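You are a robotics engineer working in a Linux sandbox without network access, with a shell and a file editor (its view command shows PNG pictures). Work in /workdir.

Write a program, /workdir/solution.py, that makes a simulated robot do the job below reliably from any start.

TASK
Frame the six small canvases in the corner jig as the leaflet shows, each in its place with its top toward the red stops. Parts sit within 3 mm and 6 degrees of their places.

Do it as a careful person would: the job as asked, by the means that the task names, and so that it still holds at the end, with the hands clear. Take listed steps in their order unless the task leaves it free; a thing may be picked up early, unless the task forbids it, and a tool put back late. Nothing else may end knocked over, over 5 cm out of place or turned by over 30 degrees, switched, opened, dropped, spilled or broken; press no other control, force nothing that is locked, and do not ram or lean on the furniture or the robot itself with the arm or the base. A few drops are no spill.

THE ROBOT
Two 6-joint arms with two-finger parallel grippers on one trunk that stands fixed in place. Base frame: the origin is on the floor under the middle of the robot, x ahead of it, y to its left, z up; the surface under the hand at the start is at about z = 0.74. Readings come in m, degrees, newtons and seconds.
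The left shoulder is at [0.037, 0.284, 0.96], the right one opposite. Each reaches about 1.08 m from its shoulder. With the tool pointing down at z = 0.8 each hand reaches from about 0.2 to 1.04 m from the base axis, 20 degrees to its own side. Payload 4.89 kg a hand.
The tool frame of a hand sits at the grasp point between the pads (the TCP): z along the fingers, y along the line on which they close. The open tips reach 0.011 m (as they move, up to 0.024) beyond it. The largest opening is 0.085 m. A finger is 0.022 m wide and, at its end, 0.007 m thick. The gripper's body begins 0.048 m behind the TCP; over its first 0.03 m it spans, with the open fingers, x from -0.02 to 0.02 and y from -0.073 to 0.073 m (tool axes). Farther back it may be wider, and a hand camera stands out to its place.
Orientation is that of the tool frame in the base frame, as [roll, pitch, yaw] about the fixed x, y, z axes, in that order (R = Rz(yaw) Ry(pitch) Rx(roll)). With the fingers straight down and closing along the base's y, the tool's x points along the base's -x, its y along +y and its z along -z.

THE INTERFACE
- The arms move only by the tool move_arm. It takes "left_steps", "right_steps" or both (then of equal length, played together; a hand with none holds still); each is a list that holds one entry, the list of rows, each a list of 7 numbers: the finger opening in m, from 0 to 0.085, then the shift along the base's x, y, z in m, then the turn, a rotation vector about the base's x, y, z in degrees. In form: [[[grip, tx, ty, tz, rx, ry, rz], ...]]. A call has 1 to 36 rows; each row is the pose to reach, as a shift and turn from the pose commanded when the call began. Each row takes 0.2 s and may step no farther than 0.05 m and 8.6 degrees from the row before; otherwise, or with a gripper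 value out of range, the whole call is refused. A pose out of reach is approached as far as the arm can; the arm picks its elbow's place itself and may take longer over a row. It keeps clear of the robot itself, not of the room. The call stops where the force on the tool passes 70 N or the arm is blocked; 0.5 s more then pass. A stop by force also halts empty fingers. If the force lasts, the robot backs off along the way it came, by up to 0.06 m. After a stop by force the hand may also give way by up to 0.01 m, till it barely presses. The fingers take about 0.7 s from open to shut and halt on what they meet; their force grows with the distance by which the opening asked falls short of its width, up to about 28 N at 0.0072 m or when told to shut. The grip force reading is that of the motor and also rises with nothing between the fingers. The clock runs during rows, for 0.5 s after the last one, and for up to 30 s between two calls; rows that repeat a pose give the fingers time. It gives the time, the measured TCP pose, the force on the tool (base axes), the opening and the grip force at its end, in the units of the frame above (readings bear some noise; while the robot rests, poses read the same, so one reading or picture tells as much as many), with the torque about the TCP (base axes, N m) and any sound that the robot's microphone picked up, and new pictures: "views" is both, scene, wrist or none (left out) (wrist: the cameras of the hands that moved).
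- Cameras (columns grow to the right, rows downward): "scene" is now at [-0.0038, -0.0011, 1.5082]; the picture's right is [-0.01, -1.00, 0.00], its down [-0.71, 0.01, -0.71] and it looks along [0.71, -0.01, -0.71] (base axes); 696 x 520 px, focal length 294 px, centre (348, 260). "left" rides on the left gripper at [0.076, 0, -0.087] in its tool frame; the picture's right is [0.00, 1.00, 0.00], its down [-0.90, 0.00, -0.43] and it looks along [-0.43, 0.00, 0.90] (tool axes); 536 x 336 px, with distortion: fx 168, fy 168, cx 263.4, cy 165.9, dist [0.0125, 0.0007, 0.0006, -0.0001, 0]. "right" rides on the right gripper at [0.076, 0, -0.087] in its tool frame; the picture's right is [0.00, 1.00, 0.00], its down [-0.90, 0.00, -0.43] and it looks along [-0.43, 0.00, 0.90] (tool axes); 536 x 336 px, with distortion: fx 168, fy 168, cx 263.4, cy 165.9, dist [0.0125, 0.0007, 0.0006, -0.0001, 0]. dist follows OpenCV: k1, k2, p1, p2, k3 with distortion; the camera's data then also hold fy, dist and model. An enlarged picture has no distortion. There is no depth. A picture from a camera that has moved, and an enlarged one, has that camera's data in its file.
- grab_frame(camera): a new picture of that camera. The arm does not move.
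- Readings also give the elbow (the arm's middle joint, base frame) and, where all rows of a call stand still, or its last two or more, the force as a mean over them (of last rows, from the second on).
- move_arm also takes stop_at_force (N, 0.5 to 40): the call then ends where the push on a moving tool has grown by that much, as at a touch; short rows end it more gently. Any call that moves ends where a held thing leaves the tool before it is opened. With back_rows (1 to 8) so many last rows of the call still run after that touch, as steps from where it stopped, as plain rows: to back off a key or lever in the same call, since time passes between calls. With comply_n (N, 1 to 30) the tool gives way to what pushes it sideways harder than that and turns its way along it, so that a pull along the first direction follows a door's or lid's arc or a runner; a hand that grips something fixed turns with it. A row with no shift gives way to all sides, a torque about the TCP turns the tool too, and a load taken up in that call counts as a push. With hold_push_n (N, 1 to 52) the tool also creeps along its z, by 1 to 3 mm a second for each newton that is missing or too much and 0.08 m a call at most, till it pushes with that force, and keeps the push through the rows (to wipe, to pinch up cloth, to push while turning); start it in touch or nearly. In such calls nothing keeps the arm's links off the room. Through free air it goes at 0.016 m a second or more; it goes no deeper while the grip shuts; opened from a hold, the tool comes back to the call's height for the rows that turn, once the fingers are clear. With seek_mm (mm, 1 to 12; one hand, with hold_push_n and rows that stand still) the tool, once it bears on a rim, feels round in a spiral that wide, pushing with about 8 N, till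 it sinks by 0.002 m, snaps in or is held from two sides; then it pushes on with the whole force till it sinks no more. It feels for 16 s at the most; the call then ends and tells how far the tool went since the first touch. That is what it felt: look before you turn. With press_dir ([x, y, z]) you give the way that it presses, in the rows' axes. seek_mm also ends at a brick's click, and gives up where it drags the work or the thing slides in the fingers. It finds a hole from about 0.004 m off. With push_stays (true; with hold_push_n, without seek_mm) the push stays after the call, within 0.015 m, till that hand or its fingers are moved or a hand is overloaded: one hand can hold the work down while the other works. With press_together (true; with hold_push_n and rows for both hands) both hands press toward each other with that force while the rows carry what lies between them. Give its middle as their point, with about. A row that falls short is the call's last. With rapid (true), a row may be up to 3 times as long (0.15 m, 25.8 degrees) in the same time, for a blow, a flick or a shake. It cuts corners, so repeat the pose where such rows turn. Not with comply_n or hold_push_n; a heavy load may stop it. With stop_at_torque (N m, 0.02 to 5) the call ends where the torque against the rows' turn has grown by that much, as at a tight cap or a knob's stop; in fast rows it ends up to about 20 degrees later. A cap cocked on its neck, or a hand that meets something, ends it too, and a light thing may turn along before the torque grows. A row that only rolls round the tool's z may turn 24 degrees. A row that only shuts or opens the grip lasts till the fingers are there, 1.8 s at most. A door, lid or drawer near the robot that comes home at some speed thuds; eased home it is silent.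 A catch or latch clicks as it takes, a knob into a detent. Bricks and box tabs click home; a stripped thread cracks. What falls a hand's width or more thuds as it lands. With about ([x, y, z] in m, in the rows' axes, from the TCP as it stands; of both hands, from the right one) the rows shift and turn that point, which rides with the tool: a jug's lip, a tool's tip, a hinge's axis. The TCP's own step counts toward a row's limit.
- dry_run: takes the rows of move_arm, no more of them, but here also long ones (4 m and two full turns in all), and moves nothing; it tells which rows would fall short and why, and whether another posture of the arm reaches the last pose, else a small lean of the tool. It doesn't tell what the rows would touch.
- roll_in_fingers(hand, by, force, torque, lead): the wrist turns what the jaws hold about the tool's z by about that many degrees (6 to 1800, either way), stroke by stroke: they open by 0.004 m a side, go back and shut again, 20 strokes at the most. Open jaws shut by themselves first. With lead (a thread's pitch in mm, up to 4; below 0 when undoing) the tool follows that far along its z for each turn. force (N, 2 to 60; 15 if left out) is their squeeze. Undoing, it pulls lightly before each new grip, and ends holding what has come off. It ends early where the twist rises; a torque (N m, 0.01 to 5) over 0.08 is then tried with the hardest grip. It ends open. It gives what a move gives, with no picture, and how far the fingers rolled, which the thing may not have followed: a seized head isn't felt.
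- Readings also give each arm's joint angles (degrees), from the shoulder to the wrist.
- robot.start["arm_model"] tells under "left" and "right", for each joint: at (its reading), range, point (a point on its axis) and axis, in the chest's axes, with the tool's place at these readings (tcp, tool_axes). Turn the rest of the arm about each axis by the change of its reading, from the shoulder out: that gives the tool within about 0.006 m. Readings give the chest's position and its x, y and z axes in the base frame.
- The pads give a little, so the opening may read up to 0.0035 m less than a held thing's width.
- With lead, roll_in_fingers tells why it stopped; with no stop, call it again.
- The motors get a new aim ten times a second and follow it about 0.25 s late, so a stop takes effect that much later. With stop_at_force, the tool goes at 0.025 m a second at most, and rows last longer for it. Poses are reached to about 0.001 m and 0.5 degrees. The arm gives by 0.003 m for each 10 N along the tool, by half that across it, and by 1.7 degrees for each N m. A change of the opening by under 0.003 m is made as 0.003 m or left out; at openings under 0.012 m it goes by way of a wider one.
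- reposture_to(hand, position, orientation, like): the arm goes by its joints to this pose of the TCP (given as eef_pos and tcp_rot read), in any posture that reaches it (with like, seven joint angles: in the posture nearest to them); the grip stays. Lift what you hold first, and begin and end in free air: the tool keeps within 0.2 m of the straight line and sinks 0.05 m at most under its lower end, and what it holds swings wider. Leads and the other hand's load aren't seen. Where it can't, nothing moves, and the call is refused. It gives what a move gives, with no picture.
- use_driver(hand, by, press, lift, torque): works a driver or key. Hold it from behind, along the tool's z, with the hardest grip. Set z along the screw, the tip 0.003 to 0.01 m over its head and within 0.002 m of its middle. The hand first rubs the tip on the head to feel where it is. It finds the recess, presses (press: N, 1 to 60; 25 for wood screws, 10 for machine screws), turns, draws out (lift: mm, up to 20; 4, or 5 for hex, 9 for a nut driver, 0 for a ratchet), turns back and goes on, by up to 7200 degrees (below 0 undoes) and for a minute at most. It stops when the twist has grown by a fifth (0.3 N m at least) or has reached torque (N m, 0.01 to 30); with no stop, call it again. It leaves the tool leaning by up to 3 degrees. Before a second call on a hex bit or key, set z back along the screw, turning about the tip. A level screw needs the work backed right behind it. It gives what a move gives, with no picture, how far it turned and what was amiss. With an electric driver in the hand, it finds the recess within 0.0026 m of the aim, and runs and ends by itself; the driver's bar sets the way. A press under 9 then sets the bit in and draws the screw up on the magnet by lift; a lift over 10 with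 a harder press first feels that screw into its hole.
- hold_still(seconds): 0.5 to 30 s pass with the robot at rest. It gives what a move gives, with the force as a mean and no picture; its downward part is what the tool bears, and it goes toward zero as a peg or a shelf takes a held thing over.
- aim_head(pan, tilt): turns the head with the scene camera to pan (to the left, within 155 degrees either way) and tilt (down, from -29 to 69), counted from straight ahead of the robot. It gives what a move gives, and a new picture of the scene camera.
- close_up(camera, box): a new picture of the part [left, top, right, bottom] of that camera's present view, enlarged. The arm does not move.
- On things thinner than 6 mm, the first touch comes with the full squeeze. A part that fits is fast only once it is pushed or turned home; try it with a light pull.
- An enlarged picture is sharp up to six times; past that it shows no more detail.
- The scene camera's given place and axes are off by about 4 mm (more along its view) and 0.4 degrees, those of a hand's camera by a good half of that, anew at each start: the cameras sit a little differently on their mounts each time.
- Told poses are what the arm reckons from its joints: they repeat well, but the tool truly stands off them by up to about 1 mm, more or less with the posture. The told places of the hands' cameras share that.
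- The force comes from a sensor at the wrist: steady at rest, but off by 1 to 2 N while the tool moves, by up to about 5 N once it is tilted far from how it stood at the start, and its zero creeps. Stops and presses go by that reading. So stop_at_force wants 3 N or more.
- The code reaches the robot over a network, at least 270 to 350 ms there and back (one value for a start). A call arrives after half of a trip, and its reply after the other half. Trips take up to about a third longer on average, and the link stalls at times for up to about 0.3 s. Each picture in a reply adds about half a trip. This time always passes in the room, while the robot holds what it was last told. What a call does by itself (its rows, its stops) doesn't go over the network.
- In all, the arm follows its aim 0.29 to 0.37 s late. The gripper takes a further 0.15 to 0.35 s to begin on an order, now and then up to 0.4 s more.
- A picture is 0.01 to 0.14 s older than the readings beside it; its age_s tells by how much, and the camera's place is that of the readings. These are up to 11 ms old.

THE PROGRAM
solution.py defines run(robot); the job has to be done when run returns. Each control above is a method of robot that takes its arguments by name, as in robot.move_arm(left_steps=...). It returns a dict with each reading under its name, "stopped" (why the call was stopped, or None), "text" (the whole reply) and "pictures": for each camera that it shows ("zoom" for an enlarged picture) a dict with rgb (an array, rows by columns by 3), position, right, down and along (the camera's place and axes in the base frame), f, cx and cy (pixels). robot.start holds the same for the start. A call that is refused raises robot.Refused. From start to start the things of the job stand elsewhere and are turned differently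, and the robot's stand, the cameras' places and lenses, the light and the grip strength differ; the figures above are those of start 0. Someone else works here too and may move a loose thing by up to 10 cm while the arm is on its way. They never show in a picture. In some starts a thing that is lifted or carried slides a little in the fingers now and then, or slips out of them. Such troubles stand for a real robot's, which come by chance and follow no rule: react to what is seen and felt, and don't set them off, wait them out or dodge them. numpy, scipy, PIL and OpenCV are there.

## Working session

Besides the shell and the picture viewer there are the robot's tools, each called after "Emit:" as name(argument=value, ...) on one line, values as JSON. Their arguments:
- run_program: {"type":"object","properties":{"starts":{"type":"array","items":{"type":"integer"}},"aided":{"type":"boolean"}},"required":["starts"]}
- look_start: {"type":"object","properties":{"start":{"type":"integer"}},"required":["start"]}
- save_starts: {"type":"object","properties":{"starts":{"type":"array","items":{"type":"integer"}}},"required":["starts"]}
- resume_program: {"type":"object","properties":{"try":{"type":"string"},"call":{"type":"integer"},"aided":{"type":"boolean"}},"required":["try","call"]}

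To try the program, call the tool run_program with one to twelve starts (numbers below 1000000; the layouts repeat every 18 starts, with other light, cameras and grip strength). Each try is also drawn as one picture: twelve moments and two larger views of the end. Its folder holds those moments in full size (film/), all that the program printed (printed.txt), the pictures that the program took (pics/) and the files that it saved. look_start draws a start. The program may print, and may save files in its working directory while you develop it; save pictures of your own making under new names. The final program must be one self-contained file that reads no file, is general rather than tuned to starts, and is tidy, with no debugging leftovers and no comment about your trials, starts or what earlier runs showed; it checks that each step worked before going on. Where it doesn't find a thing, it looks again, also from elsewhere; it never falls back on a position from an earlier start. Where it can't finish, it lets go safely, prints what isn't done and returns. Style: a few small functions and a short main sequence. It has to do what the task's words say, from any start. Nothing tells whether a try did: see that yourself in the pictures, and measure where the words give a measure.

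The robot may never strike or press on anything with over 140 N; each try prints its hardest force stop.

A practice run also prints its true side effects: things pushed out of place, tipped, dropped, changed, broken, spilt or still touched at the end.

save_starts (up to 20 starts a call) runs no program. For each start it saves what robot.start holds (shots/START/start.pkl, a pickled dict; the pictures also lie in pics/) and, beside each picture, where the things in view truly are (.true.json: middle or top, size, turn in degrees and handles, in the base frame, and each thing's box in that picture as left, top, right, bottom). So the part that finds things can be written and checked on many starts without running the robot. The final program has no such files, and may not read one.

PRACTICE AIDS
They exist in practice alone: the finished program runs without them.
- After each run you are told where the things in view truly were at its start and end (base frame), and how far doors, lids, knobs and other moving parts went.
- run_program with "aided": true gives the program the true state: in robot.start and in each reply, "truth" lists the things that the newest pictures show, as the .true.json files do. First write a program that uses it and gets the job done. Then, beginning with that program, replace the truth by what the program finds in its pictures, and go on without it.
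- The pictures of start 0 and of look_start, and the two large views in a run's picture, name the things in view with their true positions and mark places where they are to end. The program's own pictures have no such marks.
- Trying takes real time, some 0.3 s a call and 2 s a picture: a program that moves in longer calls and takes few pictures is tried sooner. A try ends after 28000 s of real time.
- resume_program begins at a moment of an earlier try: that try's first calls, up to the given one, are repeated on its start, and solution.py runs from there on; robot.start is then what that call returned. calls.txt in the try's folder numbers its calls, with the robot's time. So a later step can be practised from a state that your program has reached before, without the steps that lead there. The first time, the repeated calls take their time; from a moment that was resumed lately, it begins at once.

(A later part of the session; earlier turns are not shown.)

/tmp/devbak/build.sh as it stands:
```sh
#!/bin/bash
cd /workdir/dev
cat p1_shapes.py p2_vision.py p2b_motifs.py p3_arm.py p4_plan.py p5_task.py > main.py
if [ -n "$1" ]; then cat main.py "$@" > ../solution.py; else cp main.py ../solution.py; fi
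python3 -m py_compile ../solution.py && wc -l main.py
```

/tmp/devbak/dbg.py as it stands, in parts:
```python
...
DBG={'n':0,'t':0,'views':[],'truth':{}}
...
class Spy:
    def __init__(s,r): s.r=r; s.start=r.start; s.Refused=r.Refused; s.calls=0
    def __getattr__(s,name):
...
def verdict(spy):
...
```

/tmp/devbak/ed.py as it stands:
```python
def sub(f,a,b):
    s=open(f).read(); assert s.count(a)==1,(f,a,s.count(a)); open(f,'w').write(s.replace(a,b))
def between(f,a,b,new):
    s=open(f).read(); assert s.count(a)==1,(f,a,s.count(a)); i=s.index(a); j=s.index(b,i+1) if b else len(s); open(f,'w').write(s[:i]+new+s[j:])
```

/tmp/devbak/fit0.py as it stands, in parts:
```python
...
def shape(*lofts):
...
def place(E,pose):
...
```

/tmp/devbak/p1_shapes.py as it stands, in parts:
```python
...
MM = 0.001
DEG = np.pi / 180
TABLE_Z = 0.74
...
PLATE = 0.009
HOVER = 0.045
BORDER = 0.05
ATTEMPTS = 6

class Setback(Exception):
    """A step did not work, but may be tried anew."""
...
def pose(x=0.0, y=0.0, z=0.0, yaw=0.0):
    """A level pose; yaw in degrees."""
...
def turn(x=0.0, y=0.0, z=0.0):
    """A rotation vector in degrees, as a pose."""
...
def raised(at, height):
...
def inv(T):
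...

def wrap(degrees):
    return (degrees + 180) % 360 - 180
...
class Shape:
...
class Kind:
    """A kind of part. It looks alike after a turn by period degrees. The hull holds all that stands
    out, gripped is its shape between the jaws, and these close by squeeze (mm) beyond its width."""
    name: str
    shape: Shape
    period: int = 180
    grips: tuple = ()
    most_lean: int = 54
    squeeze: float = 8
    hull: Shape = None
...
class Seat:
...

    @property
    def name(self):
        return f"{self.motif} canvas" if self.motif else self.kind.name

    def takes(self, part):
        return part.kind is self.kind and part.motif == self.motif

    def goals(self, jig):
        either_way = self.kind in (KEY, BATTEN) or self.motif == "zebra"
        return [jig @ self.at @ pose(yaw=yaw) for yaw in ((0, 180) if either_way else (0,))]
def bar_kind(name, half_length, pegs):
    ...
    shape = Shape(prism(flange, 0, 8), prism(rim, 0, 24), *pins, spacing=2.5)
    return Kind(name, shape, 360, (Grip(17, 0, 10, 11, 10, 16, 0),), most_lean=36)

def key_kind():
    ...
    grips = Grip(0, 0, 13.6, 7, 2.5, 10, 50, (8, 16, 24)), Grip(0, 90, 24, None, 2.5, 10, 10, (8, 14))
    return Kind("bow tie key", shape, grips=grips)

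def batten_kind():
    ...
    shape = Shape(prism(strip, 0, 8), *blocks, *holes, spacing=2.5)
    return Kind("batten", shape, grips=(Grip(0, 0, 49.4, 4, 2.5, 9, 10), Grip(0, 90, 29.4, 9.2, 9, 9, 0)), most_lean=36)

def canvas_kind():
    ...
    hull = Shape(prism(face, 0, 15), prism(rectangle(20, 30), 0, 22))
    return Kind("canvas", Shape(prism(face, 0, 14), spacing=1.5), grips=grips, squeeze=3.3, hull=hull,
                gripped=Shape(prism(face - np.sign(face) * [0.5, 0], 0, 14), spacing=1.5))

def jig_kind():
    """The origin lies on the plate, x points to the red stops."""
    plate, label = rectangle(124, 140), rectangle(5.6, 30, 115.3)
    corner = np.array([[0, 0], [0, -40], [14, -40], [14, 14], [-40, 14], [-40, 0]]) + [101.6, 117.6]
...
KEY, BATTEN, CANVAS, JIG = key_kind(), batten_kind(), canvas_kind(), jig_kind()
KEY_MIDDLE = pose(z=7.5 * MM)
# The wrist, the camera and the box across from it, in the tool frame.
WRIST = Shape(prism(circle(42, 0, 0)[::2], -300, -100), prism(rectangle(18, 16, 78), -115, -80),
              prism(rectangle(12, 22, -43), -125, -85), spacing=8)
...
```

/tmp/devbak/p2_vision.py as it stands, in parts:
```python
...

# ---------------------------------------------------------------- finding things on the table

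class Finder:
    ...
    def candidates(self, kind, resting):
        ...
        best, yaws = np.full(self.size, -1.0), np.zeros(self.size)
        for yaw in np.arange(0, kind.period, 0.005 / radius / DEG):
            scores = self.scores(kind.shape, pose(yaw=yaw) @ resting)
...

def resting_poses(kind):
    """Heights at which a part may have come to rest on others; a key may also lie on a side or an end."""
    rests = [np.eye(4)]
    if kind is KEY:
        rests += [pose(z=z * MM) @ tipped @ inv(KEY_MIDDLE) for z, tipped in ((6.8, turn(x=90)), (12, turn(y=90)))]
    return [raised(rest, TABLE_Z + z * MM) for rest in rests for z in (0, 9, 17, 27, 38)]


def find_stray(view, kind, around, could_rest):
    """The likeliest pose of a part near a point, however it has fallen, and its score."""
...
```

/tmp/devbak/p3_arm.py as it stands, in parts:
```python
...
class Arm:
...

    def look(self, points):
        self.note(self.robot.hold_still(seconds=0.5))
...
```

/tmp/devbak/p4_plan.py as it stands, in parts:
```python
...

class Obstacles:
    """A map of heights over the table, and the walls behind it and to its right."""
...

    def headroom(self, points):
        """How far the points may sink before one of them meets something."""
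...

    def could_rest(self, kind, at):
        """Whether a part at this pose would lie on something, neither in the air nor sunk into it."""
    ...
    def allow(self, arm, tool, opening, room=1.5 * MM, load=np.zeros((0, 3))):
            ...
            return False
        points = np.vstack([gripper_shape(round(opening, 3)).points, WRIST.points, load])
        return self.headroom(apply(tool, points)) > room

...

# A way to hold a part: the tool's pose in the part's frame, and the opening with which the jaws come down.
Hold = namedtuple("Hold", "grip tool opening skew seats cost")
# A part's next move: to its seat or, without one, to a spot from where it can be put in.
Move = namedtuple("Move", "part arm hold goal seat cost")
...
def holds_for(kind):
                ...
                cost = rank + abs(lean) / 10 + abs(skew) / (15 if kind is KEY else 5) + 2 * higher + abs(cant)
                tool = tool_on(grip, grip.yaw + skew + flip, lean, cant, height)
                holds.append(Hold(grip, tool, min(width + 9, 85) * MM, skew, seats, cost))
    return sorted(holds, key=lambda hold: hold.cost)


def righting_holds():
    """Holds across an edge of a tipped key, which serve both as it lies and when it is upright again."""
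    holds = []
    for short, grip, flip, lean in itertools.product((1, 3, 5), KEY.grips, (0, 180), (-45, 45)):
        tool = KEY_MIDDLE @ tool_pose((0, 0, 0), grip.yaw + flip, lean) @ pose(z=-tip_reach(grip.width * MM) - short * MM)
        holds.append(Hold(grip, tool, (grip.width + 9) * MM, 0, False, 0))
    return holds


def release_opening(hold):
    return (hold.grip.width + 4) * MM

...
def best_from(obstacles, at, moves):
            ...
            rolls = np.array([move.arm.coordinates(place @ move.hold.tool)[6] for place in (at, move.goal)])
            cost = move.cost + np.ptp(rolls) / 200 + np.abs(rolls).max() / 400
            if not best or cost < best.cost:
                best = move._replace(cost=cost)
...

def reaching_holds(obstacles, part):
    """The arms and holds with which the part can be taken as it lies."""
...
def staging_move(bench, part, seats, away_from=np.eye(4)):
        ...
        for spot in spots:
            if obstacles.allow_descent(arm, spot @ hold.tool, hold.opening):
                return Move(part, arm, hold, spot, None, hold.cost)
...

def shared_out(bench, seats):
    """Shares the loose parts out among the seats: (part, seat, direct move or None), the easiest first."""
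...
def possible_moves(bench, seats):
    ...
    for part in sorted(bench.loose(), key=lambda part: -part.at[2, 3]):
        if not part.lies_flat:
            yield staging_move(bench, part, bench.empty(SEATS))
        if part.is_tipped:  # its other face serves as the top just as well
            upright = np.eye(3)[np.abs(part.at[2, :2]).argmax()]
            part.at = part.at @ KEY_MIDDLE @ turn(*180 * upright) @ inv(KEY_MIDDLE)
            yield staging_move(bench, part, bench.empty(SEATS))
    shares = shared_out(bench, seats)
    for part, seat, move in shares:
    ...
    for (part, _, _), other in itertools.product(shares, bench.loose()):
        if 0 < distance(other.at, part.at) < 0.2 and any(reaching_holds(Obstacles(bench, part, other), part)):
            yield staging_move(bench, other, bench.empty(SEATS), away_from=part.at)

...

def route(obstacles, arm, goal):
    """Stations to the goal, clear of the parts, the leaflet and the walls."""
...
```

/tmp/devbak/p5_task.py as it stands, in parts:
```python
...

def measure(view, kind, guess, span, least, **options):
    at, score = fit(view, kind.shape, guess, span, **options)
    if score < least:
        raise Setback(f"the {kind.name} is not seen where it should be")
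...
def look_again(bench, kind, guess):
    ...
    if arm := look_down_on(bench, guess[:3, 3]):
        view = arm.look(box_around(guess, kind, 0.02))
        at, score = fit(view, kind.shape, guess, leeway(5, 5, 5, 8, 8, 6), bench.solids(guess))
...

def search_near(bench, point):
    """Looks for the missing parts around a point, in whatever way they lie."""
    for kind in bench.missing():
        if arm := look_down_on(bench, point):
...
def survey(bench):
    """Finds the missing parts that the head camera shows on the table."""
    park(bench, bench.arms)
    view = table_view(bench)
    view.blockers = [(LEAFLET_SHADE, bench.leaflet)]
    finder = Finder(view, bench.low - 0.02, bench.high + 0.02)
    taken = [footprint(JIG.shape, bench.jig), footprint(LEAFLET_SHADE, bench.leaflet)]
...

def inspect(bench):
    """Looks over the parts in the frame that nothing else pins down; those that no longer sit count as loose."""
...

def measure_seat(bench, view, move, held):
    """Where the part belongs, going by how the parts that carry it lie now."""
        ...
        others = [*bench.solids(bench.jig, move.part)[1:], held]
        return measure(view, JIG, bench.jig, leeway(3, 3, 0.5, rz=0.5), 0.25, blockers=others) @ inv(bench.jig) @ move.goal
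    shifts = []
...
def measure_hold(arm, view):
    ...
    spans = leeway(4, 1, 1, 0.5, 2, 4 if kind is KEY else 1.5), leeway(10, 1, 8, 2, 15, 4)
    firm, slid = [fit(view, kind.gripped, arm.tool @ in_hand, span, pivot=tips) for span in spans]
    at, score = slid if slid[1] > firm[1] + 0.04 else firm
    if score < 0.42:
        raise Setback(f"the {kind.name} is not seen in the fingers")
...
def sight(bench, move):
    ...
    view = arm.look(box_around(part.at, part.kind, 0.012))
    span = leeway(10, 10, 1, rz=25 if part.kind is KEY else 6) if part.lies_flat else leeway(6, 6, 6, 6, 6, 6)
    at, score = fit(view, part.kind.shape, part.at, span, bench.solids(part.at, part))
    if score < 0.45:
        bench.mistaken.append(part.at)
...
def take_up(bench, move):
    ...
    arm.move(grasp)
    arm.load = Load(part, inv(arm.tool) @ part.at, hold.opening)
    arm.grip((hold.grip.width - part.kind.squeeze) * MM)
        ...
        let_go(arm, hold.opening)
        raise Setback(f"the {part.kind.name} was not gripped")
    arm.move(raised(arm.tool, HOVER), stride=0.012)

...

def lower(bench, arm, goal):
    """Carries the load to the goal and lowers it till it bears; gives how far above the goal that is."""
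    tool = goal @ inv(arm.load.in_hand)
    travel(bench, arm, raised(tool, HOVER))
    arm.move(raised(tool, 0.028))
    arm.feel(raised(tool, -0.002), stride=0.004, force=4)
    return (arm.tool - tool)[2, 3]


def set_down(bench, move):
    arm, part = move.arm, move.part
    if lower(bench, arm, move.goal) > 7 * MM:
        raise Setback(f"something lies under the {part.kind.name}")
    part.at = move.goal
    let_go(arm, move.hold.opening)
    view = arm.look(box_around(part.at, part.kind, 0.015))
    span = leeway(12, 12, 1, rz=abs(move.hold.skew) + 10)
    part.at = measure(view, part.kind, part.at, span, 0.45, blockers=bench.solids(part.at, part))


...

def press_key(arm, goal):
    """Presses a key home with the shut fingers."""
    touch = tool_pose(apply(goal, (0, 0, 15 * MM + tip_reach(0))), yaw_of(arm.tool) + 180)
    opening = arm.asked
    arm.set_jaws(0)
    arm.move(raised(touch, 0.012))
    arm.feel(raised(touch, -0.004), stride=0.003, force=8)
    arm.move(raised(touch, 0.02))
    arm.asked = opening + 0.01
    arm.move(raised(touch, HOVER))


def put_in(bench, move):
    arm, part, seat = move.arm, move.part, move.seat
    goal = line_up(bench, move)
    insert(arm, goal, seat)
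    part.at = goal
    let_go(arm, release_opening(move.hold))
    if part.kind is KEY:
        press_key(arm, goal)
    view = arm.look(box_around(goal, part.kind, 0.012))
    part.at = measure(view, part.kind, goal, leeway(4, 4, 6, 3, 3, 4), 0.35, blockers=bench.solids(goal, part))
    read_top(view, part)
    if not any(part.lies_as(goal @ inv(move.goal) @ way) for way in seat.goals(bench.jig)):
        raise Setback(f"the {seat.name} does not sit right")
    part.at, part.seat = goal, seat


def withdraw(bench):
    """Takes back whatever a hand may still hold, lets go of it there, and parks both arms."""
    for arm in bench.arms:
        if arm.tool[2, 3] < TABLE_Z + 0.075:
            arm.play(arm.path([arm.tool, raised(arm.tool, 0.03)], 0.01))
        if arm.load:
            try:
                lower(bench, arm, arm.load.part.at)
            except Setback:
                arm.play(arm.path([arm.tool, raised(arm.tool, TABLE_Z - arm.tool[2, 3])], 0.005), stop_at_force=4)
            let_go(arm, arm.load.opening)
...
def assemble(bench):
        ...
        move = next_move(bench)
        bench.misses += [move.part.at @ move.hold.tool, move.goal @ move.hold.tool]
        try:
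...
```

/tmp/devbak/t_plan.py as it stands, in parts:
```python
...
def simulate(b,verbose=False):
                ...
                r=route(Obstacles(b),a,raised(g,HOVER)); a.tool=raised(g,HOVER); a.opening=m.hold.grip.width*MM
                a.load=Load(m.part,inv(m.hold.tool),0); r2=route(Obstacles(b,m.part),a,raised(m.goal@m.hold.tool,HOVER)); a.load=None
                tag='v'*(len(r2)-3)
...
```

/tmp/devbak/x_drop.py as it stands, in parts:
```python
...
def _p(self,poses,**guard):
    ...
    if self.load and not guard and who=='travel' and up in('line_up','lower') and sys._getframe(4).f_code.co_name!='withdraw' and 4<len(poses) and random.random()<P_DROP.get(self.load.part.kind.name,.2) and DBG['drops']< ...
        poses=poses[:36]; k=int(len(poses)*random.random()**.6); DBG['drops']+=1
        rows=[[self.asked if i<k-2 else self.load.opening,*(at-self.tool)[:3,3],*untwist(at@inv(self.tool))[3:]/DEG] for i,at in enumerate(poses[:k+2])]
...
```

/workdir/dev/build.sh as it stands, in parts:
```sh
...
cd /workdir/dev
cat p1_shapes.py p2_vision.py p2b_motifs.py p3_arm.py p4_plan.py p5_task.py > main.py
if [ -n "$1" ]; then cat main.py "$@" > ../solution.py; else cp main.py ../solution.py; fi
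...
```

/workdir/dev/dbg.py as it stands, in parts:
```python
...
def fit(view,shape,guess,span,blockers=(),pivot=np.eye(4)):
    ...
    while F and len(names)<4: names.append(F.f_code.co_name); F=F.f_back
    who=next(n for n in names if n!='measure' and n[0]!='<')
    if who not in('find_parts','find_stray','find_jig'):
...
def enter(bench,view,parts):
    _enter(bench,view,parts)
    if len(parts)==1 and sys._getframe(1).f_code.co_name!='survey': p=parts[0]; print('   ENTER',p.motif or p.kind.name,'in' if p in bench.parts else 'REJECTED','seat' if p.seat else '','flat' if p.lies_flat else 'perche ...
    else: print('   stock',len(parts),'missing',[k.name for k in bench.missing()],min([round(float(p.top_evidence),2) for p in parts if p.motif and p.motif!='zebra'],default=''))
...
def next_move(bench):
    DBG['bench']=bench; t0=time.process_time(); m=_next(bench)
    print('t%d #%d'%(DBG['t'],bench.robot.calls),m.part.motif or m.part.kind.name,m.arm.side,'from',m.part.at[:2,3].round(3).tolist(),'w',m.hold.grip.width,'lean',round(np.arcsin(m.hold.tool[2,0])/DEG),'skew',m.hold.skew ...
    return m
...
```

```bash
cd /workdir/dev; cat > /tmp/e1.py <<'E'
from ed import *
f='p1_shapes.py'
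sub(f,"HOVER = 0.045\n","HOVER = 0.045\nCARRY = 0.016\n")
sub(f,"ATTEMPTS = 6","ATTEMPTS = 8")
sub(f,'''def wrap(degrees):''','''def levelled(at):
    """The pose turned by the least angle that sets one of its axes upright."""
    axis = np.abs(at[2, :3]).argmax()
    up = at[:3, axis] * np.sign(at[2, axis])
    turning = turn(*unit(cross(up, (0, 0, 1))) * np.arccos(min(up[2], 1)) / DEG)
    return pose(*at[:3, 3]) @ turning @ pose(*-at[:3, 3]) @ at


def wrap(degrees):''')
between(f,'    """A kind of part. It looks alike','    name: str','''    """A kind of part. It looks alike after a turn by period degrees. The hull holds all that stands
    out, gripped is its shape between the jaws, and these close by squeeze (mm) beyond its width.
    The tumbles are the turns about its x and y in which it may come to lie after a fall."""
''')
sub(f,"    grips: tuple = ()\n","    grips: tuple = ()\n    tumbles: tuple = ()\n")
sub(f,"return Kind(name, shape, 360, (Grip(17, 0, 10, 11, 10, 16, 0),), most_lean=36)","return Kind(name, shape, 360, (Grip(17, 0, 10, 11, 10, 16, 0, (15, 30)),), ((-42, 0), (25, 0)), most_lean=36)")
sub(f,'return Kind("bow tie key", shape, grips=grips)','return Kind("bow tie key", shape, 180, grips, ((90, 0), (0, 90)))')
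sub(f,'''    return Kind("batten", shape, grips=(Grip(0, 0, 49.4, 4, 2.5, 9, 10), Grip(0, 90, 29.4, 9.2, 9, 9, 0)), most_lean=36)''','''    grips = Grip(0, 0, 49.4, 4, 2.5, 9, 10), Grip(0, 90, 29.4, 9.2, 9, 9, 0)
    return Kind("batten", shape, 180, grips, ((30, 0),), most_lean=36)''')
between(f,'    return Kind("canvas"','\n\ndef jig_kind','''    return Kind("canvas", Shape(prism(face, 0, 14), spacing=1.5), 180, grips, ((35, 0), (0, 35)), squeeze=3.3,
                hull=hull, gripped=Shape(prism(face - np.sign(face) * [0.5, 0], 0, 14), spacing=1.5))
''')

f='p2_vision.py'
sub(f,'''# ---------------------------------------------------------------- finding things on the table
''','''def likelier(likely, possible):
    """Of two fits, the one within the narrower leeway, unless the other is clearly better."""
    return possible if possible[1] > likely[1] + 0.05 else likely


def fit_level(view, shape, guess, span, blockers=()):
    """A fit whose span holds along and about the base's axes."""
    return fit(view, shape, guess, span, blockers, pivot=inv(guess) @ pose(*guess[:3, 3]))


# ---------------------------------------------------------------- finding things on the table
''')
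sub(f,"for yaw in np.arange(0, kind.period, 0.005 / radius / DEG):","for yaw in np.arange(0, 360 if 0 < tilt_of(resting) < 80 else kind.period, 0.005 / radius / DEG):")
between(f,"def resting_poses(kind):","def find_stray",'''def resting_poses(kind):
    """Leans and heights at which a part may have come to rest on the table or on other things."""
    for tumble in ((0, 0), *kind.tumbles):
        leaning = turn(*tumble)
        for height in (0, 9, 17, 27, 38) if tilt_of(leaning) % 90 < 1 else (0, 9, 17):
            yield raised(leaning, TABLE_Z + height * MM - apply(leaning, kind.shape.corners)[:, 2].min())


''')

f='p4_plan.py'
between(f,"    @property\n    def lies_flat","    @property\n    def is_tipped",'''    @property
    def is_level(self):
        return angle_between(self.at, levelled(self.at)) < 2

    @property
    def stands_on_table(self):
        return abs(self.at[2, 3] - TABLE_Z) < 0.006 and tilt_of(self.at) < 2

''')
between(f,"    def headroom(self, points):","    def could_rest",'''    def under(self, points):
        cells = np.clip(np.rint((points[:, :2] - self.origin) / MM), 0, np.array(self.heights.shape) - 1).astype(int)
        return self.heights[tuple(cells.T)]

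    def headroom(self, points):
        """How far the points may sink before one of them meets something."""
        x, y, z = points.T
        if x.max() > self.bench.high[0] + 0.01 or y.min() < self.bench.low[1] - 0.01:
            return -np.inf
        return np.min(z - self.under(points))

    def laid_down(self, kind, at):
        """The nearest pose in which a part lies level on what is under it."""
        points = apply(levelled(at), kind.shape.points)
        return raised(levelled(at), np.median(self.under(points)) - points[:, 2].min())

''')
sub(f,"holds.append(Hold(grip, tool, min(width + 9, 85) * MM, skew, seats, cost))","holds.append(Hold(grip, tool, min(width + 9 + max(0, abs(cant) - 20), 85) * MM, skew, seats, cost))")
between(f,"def righting_holds():","def release_opening",'''def righting_holds():
    """Holds across an edge of a tipped key, which serve both as it lies and when it is upright again."""
    holds = []
    for lean, short, side, grip, flip in itertools.product((45, 35, 55, 25, 65), (1, 3, 5), (1, -1), KEY.grips, (0, 180)):
        back = pose(z=-tip_reach(grip.width * MM) - short * MM)
        tool = KEY_MIDDLE @ tool_pose((0, 0, 0), grip.yaw + flip, side * lean) @ back
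        holds.append(Hold(grip, tool, (grip.width + 9) * MM, 0, False, 0))
    return holds


''')
sub(f,"            cost = move.cost + np.ptp(rolls) / 200 + np.abs(rolls).max() / 400\n","            cost = move.cost + np.ptp(rolls) / 200 + np.abs(rolls).max() / 400 + distance(at, move.goal)\n")
sub(f,"        if not part.lies_flat:\n            yield","        if not part.stands_on_table:\n            yield")
between(f,"def route(obstacles, arm, goal):",None,'''def let_down(obstacles, tools, points):
    """The poses lowered as far as the things below allow, so that a part that slips does not fall far."""
    around = np.c_[circle(0.012, 0, 0)[::2], np.zeros(8)]
    spare = [min(obstacles.headroom(apply(tool, points) + aside) for aside in around) - CARRY for tool in tools]
    lowest = np.array([tool[2, 3] for tool in tools]) - np.maximum(spare, 0)
    steps_apart = np.abs(np.subtract.outer(*[np.arange(len(tools))] * 2))
    heights = np.max(lowest - 0.015 * np.maximum(steps_apart - 1, 0), axis=1)
    return [raised(tool, min(0, height - tool[2, 3])) for tool, height in zip(tools, heights)]


def route(obstacles, arm, goal):
    """Stations to the goal, clear of the parts, the leaflet and the walls."""
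    load = apply(arm.load.in_hand, arm.load.part.kind.shape.points[::3]) if arm.load else np.zeros((0, 3))

    def is_free(stations):
        return all(obstacles.allow(arm, tool, arm.opening, 0.012, load) for tool in arm.path(stations, 0.012))

    for way in itertools.chain(filter(is_free, low_ways(obstacles.bench, arm, goal)), winding_ways(arm, goal, is_free)):
        if arm.load:
            lower_way = let_down(obstacles, way[:1] + arm.path(way, 0.018), np.vstack([hand_points(arm.opening), load]))
            way = lower_way if is_free(lower_way) else way
        return way + [goal]
    raise Setback("no free way for the arm")
''')
sub(f,'''        points = np.vstack([gripper_shape(round(opening, 3)).points, WRIST.points, load])
        return self.headroom(apply(tool, points)) > room''','''        return self.headroom(apply(tool, np.vstack([hand_points(opening), load]))) > room''')
sub(f,'''class Obstacles:''','''def hand_points(opening):
    return np.vstack([gripper_shape(round(opening, 3)).points, WRIST.points])


class Obstacles:''')

f='p5_task.py'
between(f,"        view = arm.look(box_around(guess, kind, 0.02))","\n\ndef search_near",'''        view, obstacles, others = arm.look(box_around(guess, kind, 0.02)), Obstacles(bench), bench.solids(guess)
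        leaning = fit(view, kind.shape, guess, leeway(5, 5, 5, 8, 8, 6), others)
        level = fit_level(view, kind.shape, obstacles.laid_down(kind, leaning[0]), leeway(8, 8, 1, rz=6), others)
        at, score = likelier(level, leaning)
        if score > 0.52 and obstacles.could_rest(kind, at):
            enter(bench, view, [Part(kind, at)])
''')
between(f,"def inspect(bench):","def measure_seat",'''def sits(bench, arm, part, goal):
    """Measures a part that ought to lie at the goal; tells whether it does."""
    view, others = arm.look(box_around(goal, part.kind, 0.015)), bench.solids(goal, part)
    spans = leeway(4, 4, 1, rz=4), leeway(4, 4, 6, 3, 3, 4)
    part.at, score = likelier(*[fit(view, part.kind.shape, goal, span, others) for span in spans])
    read_top(view, part)
    return score > 0.35 and (part.lies_as(goal) or (part.motif == "zebra" and part.lies_as(goal @ pose(yaw=180))))


def inspect(bench):
    """Looks over the parts in the frame that nothing else pins down; those that no longer sit count as loose."""
    pinned = [support for seat in SEATS if bench.in_seat(seat) for support in seat.supports]
    parts = [part for part in bench.parts if part.seat and part.seat not in pinned]
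    if parts and (arm := look_down_on(bench, apply(bench.jig, (0, 0, 0.01)))):
        view = arm.look(box_around(bench.jig, JIG, 0.01))
        jig = measure(view, JIG, bench.jig, leeway(5, 5, 1, rz=1), 0.25, blockers=bench.solids(bench.jig)[1:])
        for part in parts:
            goal = min(part.seat.goals(jig), key=lambda goal: angle_between(goal, part.at))
            shown = view.shows(apply(goal, part.kind.shape.points), bench.solids(goal, part)).mean()
            if shown > 0.6 and not sits(bench, arm, part, goal):
                part.seat = None


''')
sub(f,'''    firm, slid = [fit(view, kind.gripped, arm.tool @ in_hand, span, pivot=tips) for span in spans]
    at, score = slid if slid[1] > firm[1] + 0.04 else firm
''','''    at, score = likelier(*[fit(view, kind.gripped, arm.tool @ in_hand, span, pivot=tips) for span in spans])
''')
sub(f,'''    span = leeway(10, 10, 1, rz=25 if part.kind is KEY else 6) if part.lies_flat else leeway(6, 6, 6, 6, 6, 6)
    at, score = fit(view, part.kind.shape, part.at, span, bench.solids(part.at, part))
''','''    span = leeway(10, 10, 1, rz=25 if part.kind is KEY else 6) if part.is_level else leeway(6, 6, 6, 6, 6, 6)
    at, score = fit_level(view, part.kind.shape, part.at, span, bench.solids(part.at, part))
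''')
sub(f,'''was not gripped")
    arm.move(raised(arm.tool, HOVER), stride=0.012)''','''was not gripped")
    arm.move(raised(arm.tool, CARRY), stride=0.008)''')
between(f,"def lower(bench, arm, goal):","    view = arm.look(box_around(part.at, part.kind, 0.015))",'''def lower(bench, arm, goal):
    """Carries the load to the goal and lowers it till it bears."""
    tool = goal @ inv(arm.load.in_hand)
    travel(bench, arm, raised(tool, 0.028))
    for _ in range(2):
        arm.feel(raised(tool, -0.002), stride=0.004, force=4)


def set_down(bench, move):
    arm, part = move.arm, move.part
    lower(bench, arm, move.goal)
    part.at = move.goal
    let_go(arm, move.hold.opening)
''')
between(f,"def press_key(arm, goal):","def withdraw",'''def press_key(arm, goal):
    """Presses a key with the shut fingers; tells whether it is home."""
    touch = tool_pose(apply(goal, (0, 0, 15 * MM + tip_reach(0))), yaw_of(arm.tool) + 180)
    opening = arm.asked
    arm.set_jaws(0)
    arm.move(raised(touch, 0.012))
    for force in (8, 12, 16):
        arm.feel(raised(touch, -force * 0.5 * MM), stride=0.003, force=force)
        if is_home := (arm.tool - touch)[2, 3] < 2 * MM:
            break
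    arm.move(raised(touch, 0.02))
    arm.asked = opening + 0.01
    arm.move(raised(touch, HOVER))
    return is_home


def put_in(bench, move):
    arm, part, seat = move.arm, move.part, move.seat
    goal = line_up(bench, move)
    insert(arm, goal, seat)
    part.at = goal
    let_go(arm, release_opening(move.hold))
    if (part.kind is KEY and not press_key(arm, goal)) or not sits(bench, arm, part, goal):
        raise Setback(f"the {seat.name} does not sit right")
    part.at, part.seat = goal, seat


''')
between(f,"        if arm.tool[2, 3] < TABLE_Z + 0.075:","    park(bench, bench.arms)\n\n\ndef assemble",'''        if arm.tool[2, 3] < TABLE_Z + 0.075:
            arm.play(arm.path([arm.tool, raised(arm.tool, 0.03)], 0.01))
        if arm.load:
            if arm.is_holding():
                take_back(bench, arm)
            let_go(arm, arm.load.opening)
''')
sub(f,"def withdraw(bench):",'''def take_back(bench, arm):
    """Lowers the load where it was taken or, if there is no way, right where it is."""
    try:
        lower(bench, arm, arm.load.part.at)
    except Setback:
        arm.feel(raised(arm.tool, TABLE_Z - arm.tool[2, 3]), stride=0.005, force=4)


def withdraw(bench):''')
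f='p3_arm.py'
sub(f,'''    def look(self, points):''','''    def is_holding(self):
        self.note(self.robot.hold_still(seconds=1))
        return self.opening > self.asked + 0.3 * MM

    def look(self, points):''')
s=open('dbg.py').read().replace("'flat' if p.lies_flat else 'perched'","'level' if p.is_level else 'leaning'").replace("m.part.lies_flat","m.part.stands_on_table").replace("n!='measure' and","n not in('measure','fit_level') and")
open('dbg.py','w').write(s)
E
python3 /tmp/e1.py && ./build.sh dbg.py; grep -n "lies_flat" *.py | grep -v "^main"; grep -n "def read_top" -A12 p5_task.py | head -3; cat p2b_motifs.py | cut -c1-130 | tail -25
```

```text
dbg.py:51:    if len(parts)==1 and sys._getframe(1).f_code.co_name!='survey': p=parts[0]; print('   ENTER',p.motif or p.kind.name,'in' if p in bench.parts else 'REJECTED','seat' if p.seat else '','flat' if p.lies_flat else 'perched',_truth_near(p.at,p.kind))
dbg.py:69:    print('t%d #%d'%(DBG['t'],bench.robot.calls),m.part.motif or m.part.kind.name,m.arm.side,'from',m.part.at[:2,3].round(3).tolist(),'w',m.hold.grip.width,'lean',round(np.arcsin(m.hold.tool[2,0])/DEG),'skew',m.hold.skew,'cant',round(np.arcsin(m.hold.tool[2,1])/DEG),'to',(inv(bench.jig)@m.goal)[:2,3].round(3).tolist(),'' if m.seat else 'STAGE','' if m.part.lies_flat else 'PERCHED')
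p4_plan.py:14:    def lies_flat(self):
p4_plan.py:229:        if not part.lies_flat:
p5_task.py:205:    span = leeway(10, 10, 1, rz=25 if part.kind is KEY else 6) if part.lies_flat else leeway(6, 6, 6, 6, 6, 6)
51:def read_top(view, part):
52-    """Weighs which end of a canvas is its top; tells whether its pose had to be turned round."""
53-    if not part.motif:

def outlines_of(face):
    """A canvas's face without its shading, scaled to unit length."""
    detail = np.tanh(3 * (cv2.GaussianBlur(face, (0, 0), 1.2) - cv2.GaussianBlur(face, (0, 0), 5)))
    return unit((detail - detail.mean()).ravel())


@functools.lru_cache(maxsize=None)
def sketch(motif):
    face = np.zeros(FACE_X.shape, np.float32)
    for width, points in MOTIFS[motif]:
        line = [np.int32(np.rint((np.array(points) - [FACE_X.min(), FACE_Y.min()]) * 8))]
        if width:
            cv2.polylines(face, line, False, -1, int(2 * width - 1), shift=2)
        else:
            cv2.fillPoly(face, line, -1, shift=2)
    return outlines_of(face)


def likeness(view, at, motif):
    """How much a canvas looks like the motif, from -1 to 1: as its pose has it, and after a half turn."""
    faces = [view.tones_at(view.project(apply(at, np.stack([FACE_X, FACE_Y, np.full_like(FACE_X, z)], -1) * MM)))
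             for z in (14.5, 15.5, 16.5)]
    faces = [outlines_of(2 * np.log(face).mean(2)) for face in faces]
    return np.max([[face @ sketch(motif), face[::-1] @ sketch(motif)] for face in faces], axis=0)Traceback (most recent call last):
  File "/tmp/e1.py", line 1, in <module>
    from ed import *
ModuleNotFoundError: No module named 'ed'
```

```bash
cd /workdir/dev; cat >> /tmp/e1.py <<'E'
f='p5_task.py'
sub(f,'''(part.lies_as(goal) or (part.motif == "zebra" and part.lies_as(goal @ pose(yaw=180))))''','part.lies_as(goal)')
sub(f,'''    if not part.motif:
        return False''','''    if part.motif in (None, SYMMETRIC_MOTIF):
        return False''')
sub('p1_shapes.py','self.motif == "zebra"','self.motif == SYMMETRIC_MOTIF')
sub('p1_shapes.py','ATTEMPTS = 8\n','ATTEMPTS = 8\nSYMMETRIC_MOTIF = "zebra"\n')
sub(f,'''        arm.feel(raised(tool, -0.002), stride=0.004, force=4)

''','''        if (arm.tool - tool)[2, 3] > 4 * MM:
            arm.feel(raised(tool, -0.002), stride=0.004, force=4)

''')
sub(f,"travel(bench, arm, raised(tool, 0.028))","travel(bench, arm, raised(tool, CARRY))")
sub(f,"arm.load = Load(part, inv(arm.tool) @ part.at, hold.opening)","arm.load = Load(part, inv(hold.shut) @ hold.tool @ inv(arm.tool) @ part.at, hold.opening)")
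f='p4_plan.py'
between(f,"# A way to hold a part:","# A part's next move",'''# A way to hold a part: the tool's pose in the part's frame as the jaws come down and once they have shut
# and set the part straight, their opening and skew as they come down, and whether it can be seated so.
Hold = namedtuple("Hold", "grip tool shut opening skew seats cost")
''')
between(f,"                tool = tool_on(grip, grip.yaw + skew + flip","    return sorted(holds",'''                tools = [tool_on(grip, grip.yaw + skew + flip, lean, angle, height) for angle in (cant, 0)]
                opening = min(width + 9 + max(0, abs(cant) - 20), 85) * MM
                holds.append(Hold(grip, *tools, opening, skew, seats, cost))
''')
sub(f,"Hold(grip, tool, (grip.width + 9) * MM, 0, False, 0)","Hold(grip, tool, tool, (grip.width + 9) * MM, 0, False, 0)")
sub(f,"if obstacles.allow_descent(arm, spot @ hold.tool, hold.opening):","if obstacles.allow_descent(arm, spot @ hold.shut, hold.opening):")
sub('p5_task.py',"move.goal @ move.hold.tool]","move.goal @ move.hold.shut]")
E
PYTHONPATH=. python3 /tmp/e1.py && ./build.sh dbg.py; sed -i 's/inv(m.hold.tool),0)/inv(m.hold.shut),0)/; s/m.goal@m.hold.tool/m.goal@m.hold.shut/g; s/tag=.v.\*(len(r2)-3)/tag=""/' t_plan.py; export OMP_NUM_THREADS=1; timeout 500 python3 t_plan.py 0 3 9 12 | cut -c1-330
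```

```text
1453 main.py
0 9 leaf 0.166 lonL lonR shoR shoR bowR bowL bowL bowR-15> bowR batL batR+18> batR zebR ladL-6> ladR danR-24> danR knoL leoL ginR-3> ginR
3 9 leaf 0.151 lonL lonR shoR shoR bowR bowR bowL+12s-10> bowL bowR-27> bowR batL batR+15> batR zebR ladL-27> ladR danR-33> danR leoL knoL ginR+21> ginR
9 9 leaf 0.178 lonL lonR shoR shoR bowL bowL bowR-33> bowR bowR+33> bowR batL batR+15> batR zebR-24> zebR danR-48s-30> danR ladL-15> ladR leoL knoL ginR
12 9 leaf 0.16 lonR lonL shoR shoR bowL bowL bowR+36> bowR bowR+30> bowR batL batR+9> batR zebR ladL> ladR danR-33> danR knoL leoL ginR-6> ginR
```

```bash
cd /workdir/dev; cat > t_tip.py <<'E'
from t_plan import *
def state(seed):
    r=np.random.default_rng(seed); b=bench_for(seed%18)
    for st in STEPS[:2]:
        for s in st:
            p=next(p for p in b.loose() if s.takes(p)); p.at,p.seat=s.goals(b.jig)[0],s
    keys=[p for p in b.loose() if p.kind is KEY]; r.shuffle(keys)
    for p,s in zip(keys[1:],KEY_SEATS[1:]): p.at,p.seat=s.goals(b.jig)[0],s
    p=keys[0]; o=Obstacles(b,p); src=p.at[:2,3]
    for _ in range(500):
        xy=src+(b.jig[:2,3]-src)*r.random()**1.3+r.normal(0,.02,2)
        at=o.laid_down(KEY,pose(*xy,.74,r.uniform(0,360))@turn(*[(0,0),(90,0),(90,0),(0,90)][seed%4]))
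        P=apply(at,KEY.shape.points)
        if abs(o.headroom(P))<.0005 and np.ptp(o.under(P))<.001 and xy[0]>b.low[0]+.01: p.at=at; return b,p
if __name__=='__main__':
  for seed in range(int(sys.argv[1]),int(sys.argv[2])):
    b,p=state(seed); w=(inv(b.jig)@p.at)[:3,3].round(3).tolist(); log=[]; t0=time.time()
    for _ in range(6):
        if not b.empty(KEY_SEATS): break
        try: m=next_move(b)
        except Setback as e: log.append('FAIL'); break
        m.part.at,m.part.seat=m.goal,m.seat; log.append(m.part.kind.name[:3]+'%+d'%round(np.arcsin(m.hold.tool[2,0])/DEG))
    if b.empty(KEY_SEATS) or len(log)>2: print(seed,['up','side','side','end'][seed%4],w,log,round(time.time()-t0),flush=True)
  print('done')
E
export OMP_NUM_THREADS=1; (timeout 550 python3 t_tip.py 0 60 > /tmp/a.txt &  timeout 550 python3 t_tip.py 60 120 > /tmp/b.txt; wait); cat /tmp/a.txt /tmp/b.txt
```

```text
6 side [0.205, -0.241, -0.001] ['can-3', 'FAIL'] 6
7 end [0.172, -0.446, 0.004] ['FAIL'] 3
18 side [0.254, -0.3, -0.001] ['FAIL'] 2
33 side [-0.007, -0.32, -0.001] ['FAIL'] 2
41 side [-0.012, -0.419, -0.001] ['FAIL'] 2
47 end [0.226, 0.377, 0.004] ['can+0', 'bow-45', 'bow+0'] 6
54 side [0.249, -0.329, -0.001] ['FAIL'] 2
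59 end [0.181, 0.241, 0.004] ['FAIL'] 2
done
78 side [0.27, -0.286, 0.021] ['FAIL'] 2
82 side [0.037, 0.271, -0.001] ['can+0', 'bow+45', 'bow+0'] 5
85 side [0.281, -0.285, -0.001] ['FAIL'] 2
98 side [0.115, -0.385, -0.001] ['FAIL'] 2
103 end [0.265, -0.257, 0.004] ['FAIL'] 2
105 side [0.007, -0.39, -0.001] ['FAIL'] 2
111 end [0.081, -0.242, 0.004] ['FAIL'] 2
119 end [-0.009, 0.096, 0.02] ['FAIL'] 3
done
```

```bash
cd /workdir/dev; cat > /tmp/e2.py <<'E'
from ed import *
f='p4_plan.py'
sub(f,'''    @property
    def is_tipped(self):
        return self.kind is KEY and tilt_of(self.at) > 60
''','''    @property
    def is_tipped(self):
        return self.kind is KEY and tilt_of(self.at) > 60

    @property
    def rest(self):
        """For a tipped key, its pose in the frame of an upright one that stood in its place."""
        return min(TIPPED if self.is_tipped else [np.eye(4)], key=lambda rest: tilt_of(self.at @ inv(rest)))
''')
sub('p1_shapes.py',"KEY_MIDDLE = pose(z=7.5 * MM)\n","KEY_MIDDLE = pose(z=7.5 * MM)\nTIPPED = [pose(z=z * MM) @ turn(*tumble) @ inv(KEY_MIDDLE) for z, tumble in zip((6.8, 12), KEY.tumbles)]\n")
sub(f,"def righting_holds():","""def holds_as_it_lies(part):
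    if not part.is_tipped:
        return holds_for(part.kind)
    back = inv(part.rest)
    return [hold._replace(tool=back @ hold.tool, shut=back @ hold.shut) for hold in holds_for(KEY) if not hold.grip.yaw]


@functools.lru_cache(maxsize=None)
def righting_holds():""")
between(f,"def reaching_holds(obstacles, part):","def shared_out",'''def reaching(obstacles, at, holds):
    """The arms and holds with which a part at this pose can be taken."""
    return ((arm, hold) for hold, arm in itertools.product(holds, obstacles.bench.arms)
            if obstacles.allow_descent(arm, at @ hold.tool, hold.opening))


def move_to_spot(obstacles, part, holds, spots):
    spots = list(itertools.islice(spots, 300))
    for arm, hold in reaching(obstacles, part.at, holds if spots else []):
        for spot in spots:
            if obstacles.allow_descent(arm, spot @ hold.shut, hold.opening):
                return Move(part, arm, hold, spot, None, hold.cost)
    return None


def staging_move(bench, part, seats, away_from=np.eye(4)):
    """A move that brings the part upright to a spot from where it can be put in."""
    obstacles = Obstacles(bench, part)
    onward = [move for seat in seats if seat.takes(part) for move in seating_moves(obstacles, part, seat)]
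    spots = (spot for spot in free_spots(obstacles, part)
             if distance(spot, away_from) > 0.15 and best_from(obstacles, spot, onward))
    return move_to_spot(obstacles, part, righting_holds() if part.is_tipped else holds_for(part.kind), spots)


def righting_moves(bench, part):
    """Moves that set a tipped key on either of its faces or, failing that, take it where there is room for it."""
    upright = np.eye(3)[np.abs(part.at[2, :2]).argmax()]
    for _ in range(2):
        part.at = part.at @ KEY_MIDDLE @ turn(*180 * upright) @ inv(KEY_MIDDLE)
        yield staging_move(bench, part, KEY_SEATS)
    obstacles = Obstacles(bench, part)
    spots = (spot @ part.rest for spot in free_spots(obstacles, part))
    roomy = (spot for spot in spots if any(reaching(obstacles, spot, righting_holds()[:8])))
    yield move_to_spot(obstacles, part, holds_as_it_lies(part), roomy)


''')
between(f,"        if not part.stands_on_table:\n","    shares = shared_out",'''        if part.is_tipped:
            yield from righting_moves(bench, part)
        elif not part.stands_on_table:
            yield staging_move(bench, part, bench.empty(SEATS))
''')
sub(f,"        if 0 < distance(other.at, part.at) < 0.2 and any(reaching_holds(Obstacles(bench, part, other), part)):\n",
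"        is_near = 0 < distance(other.at, part.at) < 0.2\n        if is_near and any(reaching(Obstacles(bench, part, other), part.at, holds_as_it_lies(part))):\n")
sub(f,"yield staging_move(bench, part, KEY_SEATS)","yield staging_move(bench, part, bench.empty(SEATS))")
f='p5_task.py'
sub(f,'''    span = leeway(12, 12, 1, rz=abs(move.hold.skew) + 10)
    part.at = measure(view, part.kind, part.at, span, 0.45, blockers=bench.solids(part.at, part))
''','''    span = leeway(12, 12, 1, rz=abs(move.hold.skew) + 10)
    part.at = measure(view, part.kind, part.at, span, 0.45, bench.solids(part.at, part))
''')
between(f,"def measure(view, kind","    if score < least",'''def measure(view, kind, guess, span, least, blockers=()):
    at, score = fit_level(view, kind.shape, guess, span, blockers)
''')
s=open(f).read().replace("blockers=bench","bench").replace("blockers=others","others"); open(f,'w').write(s)
E
PYTHONPATH=. python3 /tmp/e2.py && ./build.sh dbg.py; grep -n "measure(" p5_task.py; export OMP_NUM_THREADS=1; (timeout 550 python3 t_tip.py 0 60 > /tmp/a.txt &  timeout 550 python3 t_tip.py 60 120 > /tmp/b.txt; wait); cat /tmp/a.txt /tmp/b.txt
```

```text
1481 main.py
15:def measure(view, kind, guess, span, least, blockers=()):
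29:    bench.jig = measure(arm.look(box_around(bench.jig, JIG, 0.01)), JIG, bench.jig, leeway(25, 25, 1, rz=2), 0.4)
153:        jig = measure(view, JIG, bench.jig, leeway(5, 5, 1, rz=1), 0.25, bench.solids(bench.jig)[1:])
165:        return measure(view, JIG, bench.jig, leeway(3, 3, 0.5, rz=0.5), 0.25, others) @ inv(bench.jig) @ move.goal
255:    part.at = measure(view, part.kind, part.at, span, 0.45, bench.solids(part.at, part))
6 side [0.205, -0.241, -0.001] ['bow-46', 'bow-45', 'bow+0'] 6
7 end [0.172, -0.446, 0.004] ['bow-38', 'bow+45', 'bow+0'] 5
18 side [0.254, -0.3, -0.001] ['bow-30', 'bow+45', 'bow+0'] 3
33 side [-0.007, -0.32, -0.001] ['bow-48', 'bow+55', 'bow+0'] 3
41 side [-0.012, -0.419, -0.001] ['bow+0', 'bow+45', 'bow+0'] 2
47 end [0.226, 0.377, 0.004] ['bow-90', 'bow+45', 'bow+0'] 4
54 side [0.249, -0.329, -0.001] ['bow+0', 'bow+45', 'bow+0'] 3
59 end [0.181, 0.241, 0.004] ['bow-48', 'bow+45', 'bow+0'] 3
done
78 side [0.27, -0.286, 0.021] ['bow+0', 'bow+45', 'bow+0'] 5
82 side [0.037, 0.271, -0.001] ['bow+0', 'bow+45', 'bow+0'] 4
85 side [0.281, -0.285, -0.001] ['bow-46', 'bow-45', 'bow+0'] 4
98 side [0.115, -0.385, -0.001] ['bow+0', 'bow+45', 'bow+0'] 4
103 end [0.265, -0.257, 0.004] ['FAIL'] 5
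105 side [0.007, -0.39, -0.001] ['bow+0', 'bow-45', 'bow+0'] 3
111 end [0.081, -0.242, 0.004] ['bow-30', 'bow-45', 'bow+0'] 3
119 end [-0.009, 0.096, 0.02] ['FAIL'] 5
done
```

```bash
cd /workdir/dev; sed -i 's/random.random()\*\*.6/random.random()/' x_drop.py; ./build.sh dbg.py
```

```text
1481 main.py
```

Emit:
resume_program(try="027_start34", call=92, aided=true)

```text
start 34: the program crashed; ended at 200 s after 0 calls; force stops 0; side effects: none; picture: runs/031_start34/film.png
truly, at the start (base frame, m): long frame bar middle [0.597, -0.043, 0.752], turned -85.0 degrees; short frame bar middle [0.705, 0.139, 0.752], turned -4.0 degrees; long frame bar middle [0.715, -0.305, 0.752], turned -3.0 degrees; short frame bar middle [0.715, -0.371, 0.752], turned 0.0 degrees; bow tie key middle [0.603, -0.243, 0.747], turned 73.0 degrees; bow tie key middle [0.806, -0.554, 0.747], turned 48.0 degrees; bow tie key middle [0.682, 0.329, 0.747], turned -66.0 degrees; bow tie key middle [0.597, 0.289, 0.747], turned 157.0 degrees; mounting batten middle [0.722, 0.436, 0.748], turned -153.0 degrees; mounting batten middle [0.693, -0.452, 0.748], turned 2.0 degrees; dandelion canvas middle [0.982, -0.511, 0.751], turned 30.0 degrees; zebra canvas middle [0.946, -0.339, 0.748], turned -102.0 degrees; ladybird canvas middle [0.788, 0.274, 0.751], turned 73.0 degrees; leopard canvas middle [1.073, 0.365, 0.748], turned 60.0 degrees; ginkgo canvas middle [0.881, -0.434, 0.748], turned -79.0 degrees; knot canvas middle [0.913, 0.269, 0.75], turned -7.0 degrees
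truly, at the end (base frame, m): long frame bar middle [0.639, -0.063, 0.764], turned -90.0 degrees; short frame bar middle [0.705, 0.139, 0.752], turned -4.0 degrees; long frame bar middle [0.715, -0.305, 0.752], turned -3.0 degrees; short frame bar middle [0.715, -0.371, 0.752], turned 0.0 degrees; bow tie key middle [0.603, -0.243, 0.747], turned 73.0 degrees; bow tie key middle [0.806, -0.554, 0.747], turned 48.0 degrees; bow tie key middle [0.682, 0.329, 0.747], turned -66.0 degrees; bow tie key middle [0.597, 0.289, 0.747], turned 157.0 degrees; mounting batten middle [0.722, 0.436, 0.748], turned -153.0 degrees; mounting batten middle [0.693, -0.452, 0.748], turned 2.0 degrees; dandelion canvas middle [0.982, -0.511, 0.751], turned 30.0 degrees; zebra canvas middle [0.946, -0.339, 0.748], turned -102.0 degrees; ladybird canvas middle [0.788, 0.274, 0.751], turned 73.0 degrees; leopard canvas middle [1.073, 0.365, 0.748], turned 60.0 degrees; ginkgo canvas middle [0.881, -0.434, 0.748], turned -79.0 degrees; knot canvas middle [0.913, 0.269, 0.75], turned -7.0 degrees
Traceback (most recent call last):
  File "solution.py", line 1474, in run
    bench, attempts = Bench(robot), Counter()
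                      ~~~~~^^^^^^^
  File "solution.py", line 1545, in _bi2
    def _bi2(s,r): _bi(s,r); DBG['bench']=s
                   ~~~^^^^^
  File "solution.py", line 803, in __init__
    self.robot, self.arms = robot, [Arm(robot, "left"), Arm(robot, "right")]
                                    ~~~^^^^^^^^^^^^^^^
  File "solution.py", line 673, in __init__
    self.camera = Camera(robot, side, robot.start["pictures"][side], self.tool)
                                      ~~~~~~~~~~~~~~~~~~~~~~~^^^^^^
KeyError: 'left'
Traceback (most recent call last):
  File "solution.py", line 1581, in run
    if robot.start.get('truth'): verdict(spy)
                                 ~~~~~~~^^^^^
  File "solution.py", line 1561, in verdict
    b=DBG['bench']
      ~~~^^^^^^^^^
KeyError: 'bench'
```

```bash
cd /workdir/dev; python3 - <<'E'
from ed import *
sub('dbg.py',"s.Refused=r.Refused; s.calls=0","""s.Refused=r.Refused; s.calls=0; s.fix()
    def fix(s):
        if 'left' not in (s.start.get('pictures') or {}):
            s.start=dict(s.r.hold_still(seconds=1)); s.start['pictures']={c:s.r.grab_frame(camera=c)['pictures'][c] for c in('left','right')}""")
sub('dbg.py',"if robot.start.get('truth'): verdict(spy)","if DBG.get('last'): verdict(spy)")
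E
./build.sh dbg.py
```

```text
1481 main.py
```

Emit:
resume_program(try="027_start34", call=92, aided=true)

```text
start 34: the program ran to its end; ended at 1324 s after 338 calls; force stops 0; side effects: none; picture: runs/032_start34/film.png
truly, at the start (base frame, m): long frame bar middle [0.597, -0.043, 0.752], turned -85.0 degrees; short frame bar middle [0.705, 0.139, 0.752], turned -4.0 degrees; long frame bar middle [0.715, -0.305, 0.752], turned -3.0 degrees; short frame bar middle [0.715, -0.371, 0.752], turned 0.0 degrees; bow tie key middle [0.603, -0.243, 0.747], turned 73.0 degrees; bow tie key middle [0.806, -0.554, 0.747], turned 48.0 degrees; bow tie key middle [0.682, 0.329, 0.747], turned -66.0 degrees; bow tie key middle [0.597, 0.289, 0.747], turned 157.0 degrees; mounting batten middle [0.722, 0.436, 0.748], turned -153.0 degrees; mounting batten middle [0.693, -0.452, 0.748], turned 2.0 degrees; dandelion canvas middle [0.982, -0.511, 0.751], turned 30.0 degrees; zebra canvas middle [0.946, -0.339, 0.748], turned -102.0 degrees; ladybird canvas middle [0.788, 0.274, 0.751], turned 73.0 degrees; leopard canvas middle [1.073, 0.365, 0.748], turned 60.0 degrees; ginkgo canvas middle [0.881, -0.434, 0.748], turned -79.0 degrees; knot canvas middle [0.913, 0.269, 0.75], turned -7.0 degrees
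truly, at the end (base frame, m): long frame bar middle [0.639, -0.063, 0.764], turned -90.0 degrees; short frame bar middle [0.705, 0.139, 0.752], turned -4.0 degrees; long frame bar middle [0.844, -0.105, 0.761], turned 90.0 degrees; short frame bar middle [0.715, -0.371, 0.752], turned 0.0 degrees; bow tie key middle [0.603, -0.243, 0.747], turned 73.0 degrees; bow tie key middle [0.806, -0.554, 0.747], turned 48.0 degrees; bow tie key middle [0.682, 0.329, 0.747], turned -66.0 degrees; bow tie key middle [0.597, 0.289, 0.747], turned 157.0 degrees; mounting batten middle [0.722, 0.436, 0.748], turned -153.0 degrees; mounting batten middle [0.693, -0.452, 0.748], turned 2.0 degrees; dandelion canvas middle [0.982, -0.511, 0.751], turned 30.0 degrees; zebra canvas middle [0.946, -0.339, 0.748], turned -102.0 degrees; ladybird canvas middle [0.788, 0.274, 0.751], turned 73.0 degrees; leopard canvas middle [1.073, 0.365, 0.748], turned 60.0 degrees; ginkgo canvas middle [0.881, -0.434, 0.748], turned -79.0 degrees; knot canvas middle [0.913, 0.269, 0.75], turned -7.0 degrees
                                                                                                                                                                                                                                                                                                                                                                                                                                                                                                                                                                                                                                                                                                                                                                                                                                                                                                                                                                                                                                                                                                                                                                                                                                                                                                                                                           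                                                                                                                                                                                                                                                                                                                                                                                                                                                                                                                                                                                                                                                                                                                                                                                                                                                                                                                                                                                                                                                                                                                                                                                                                                       .
```

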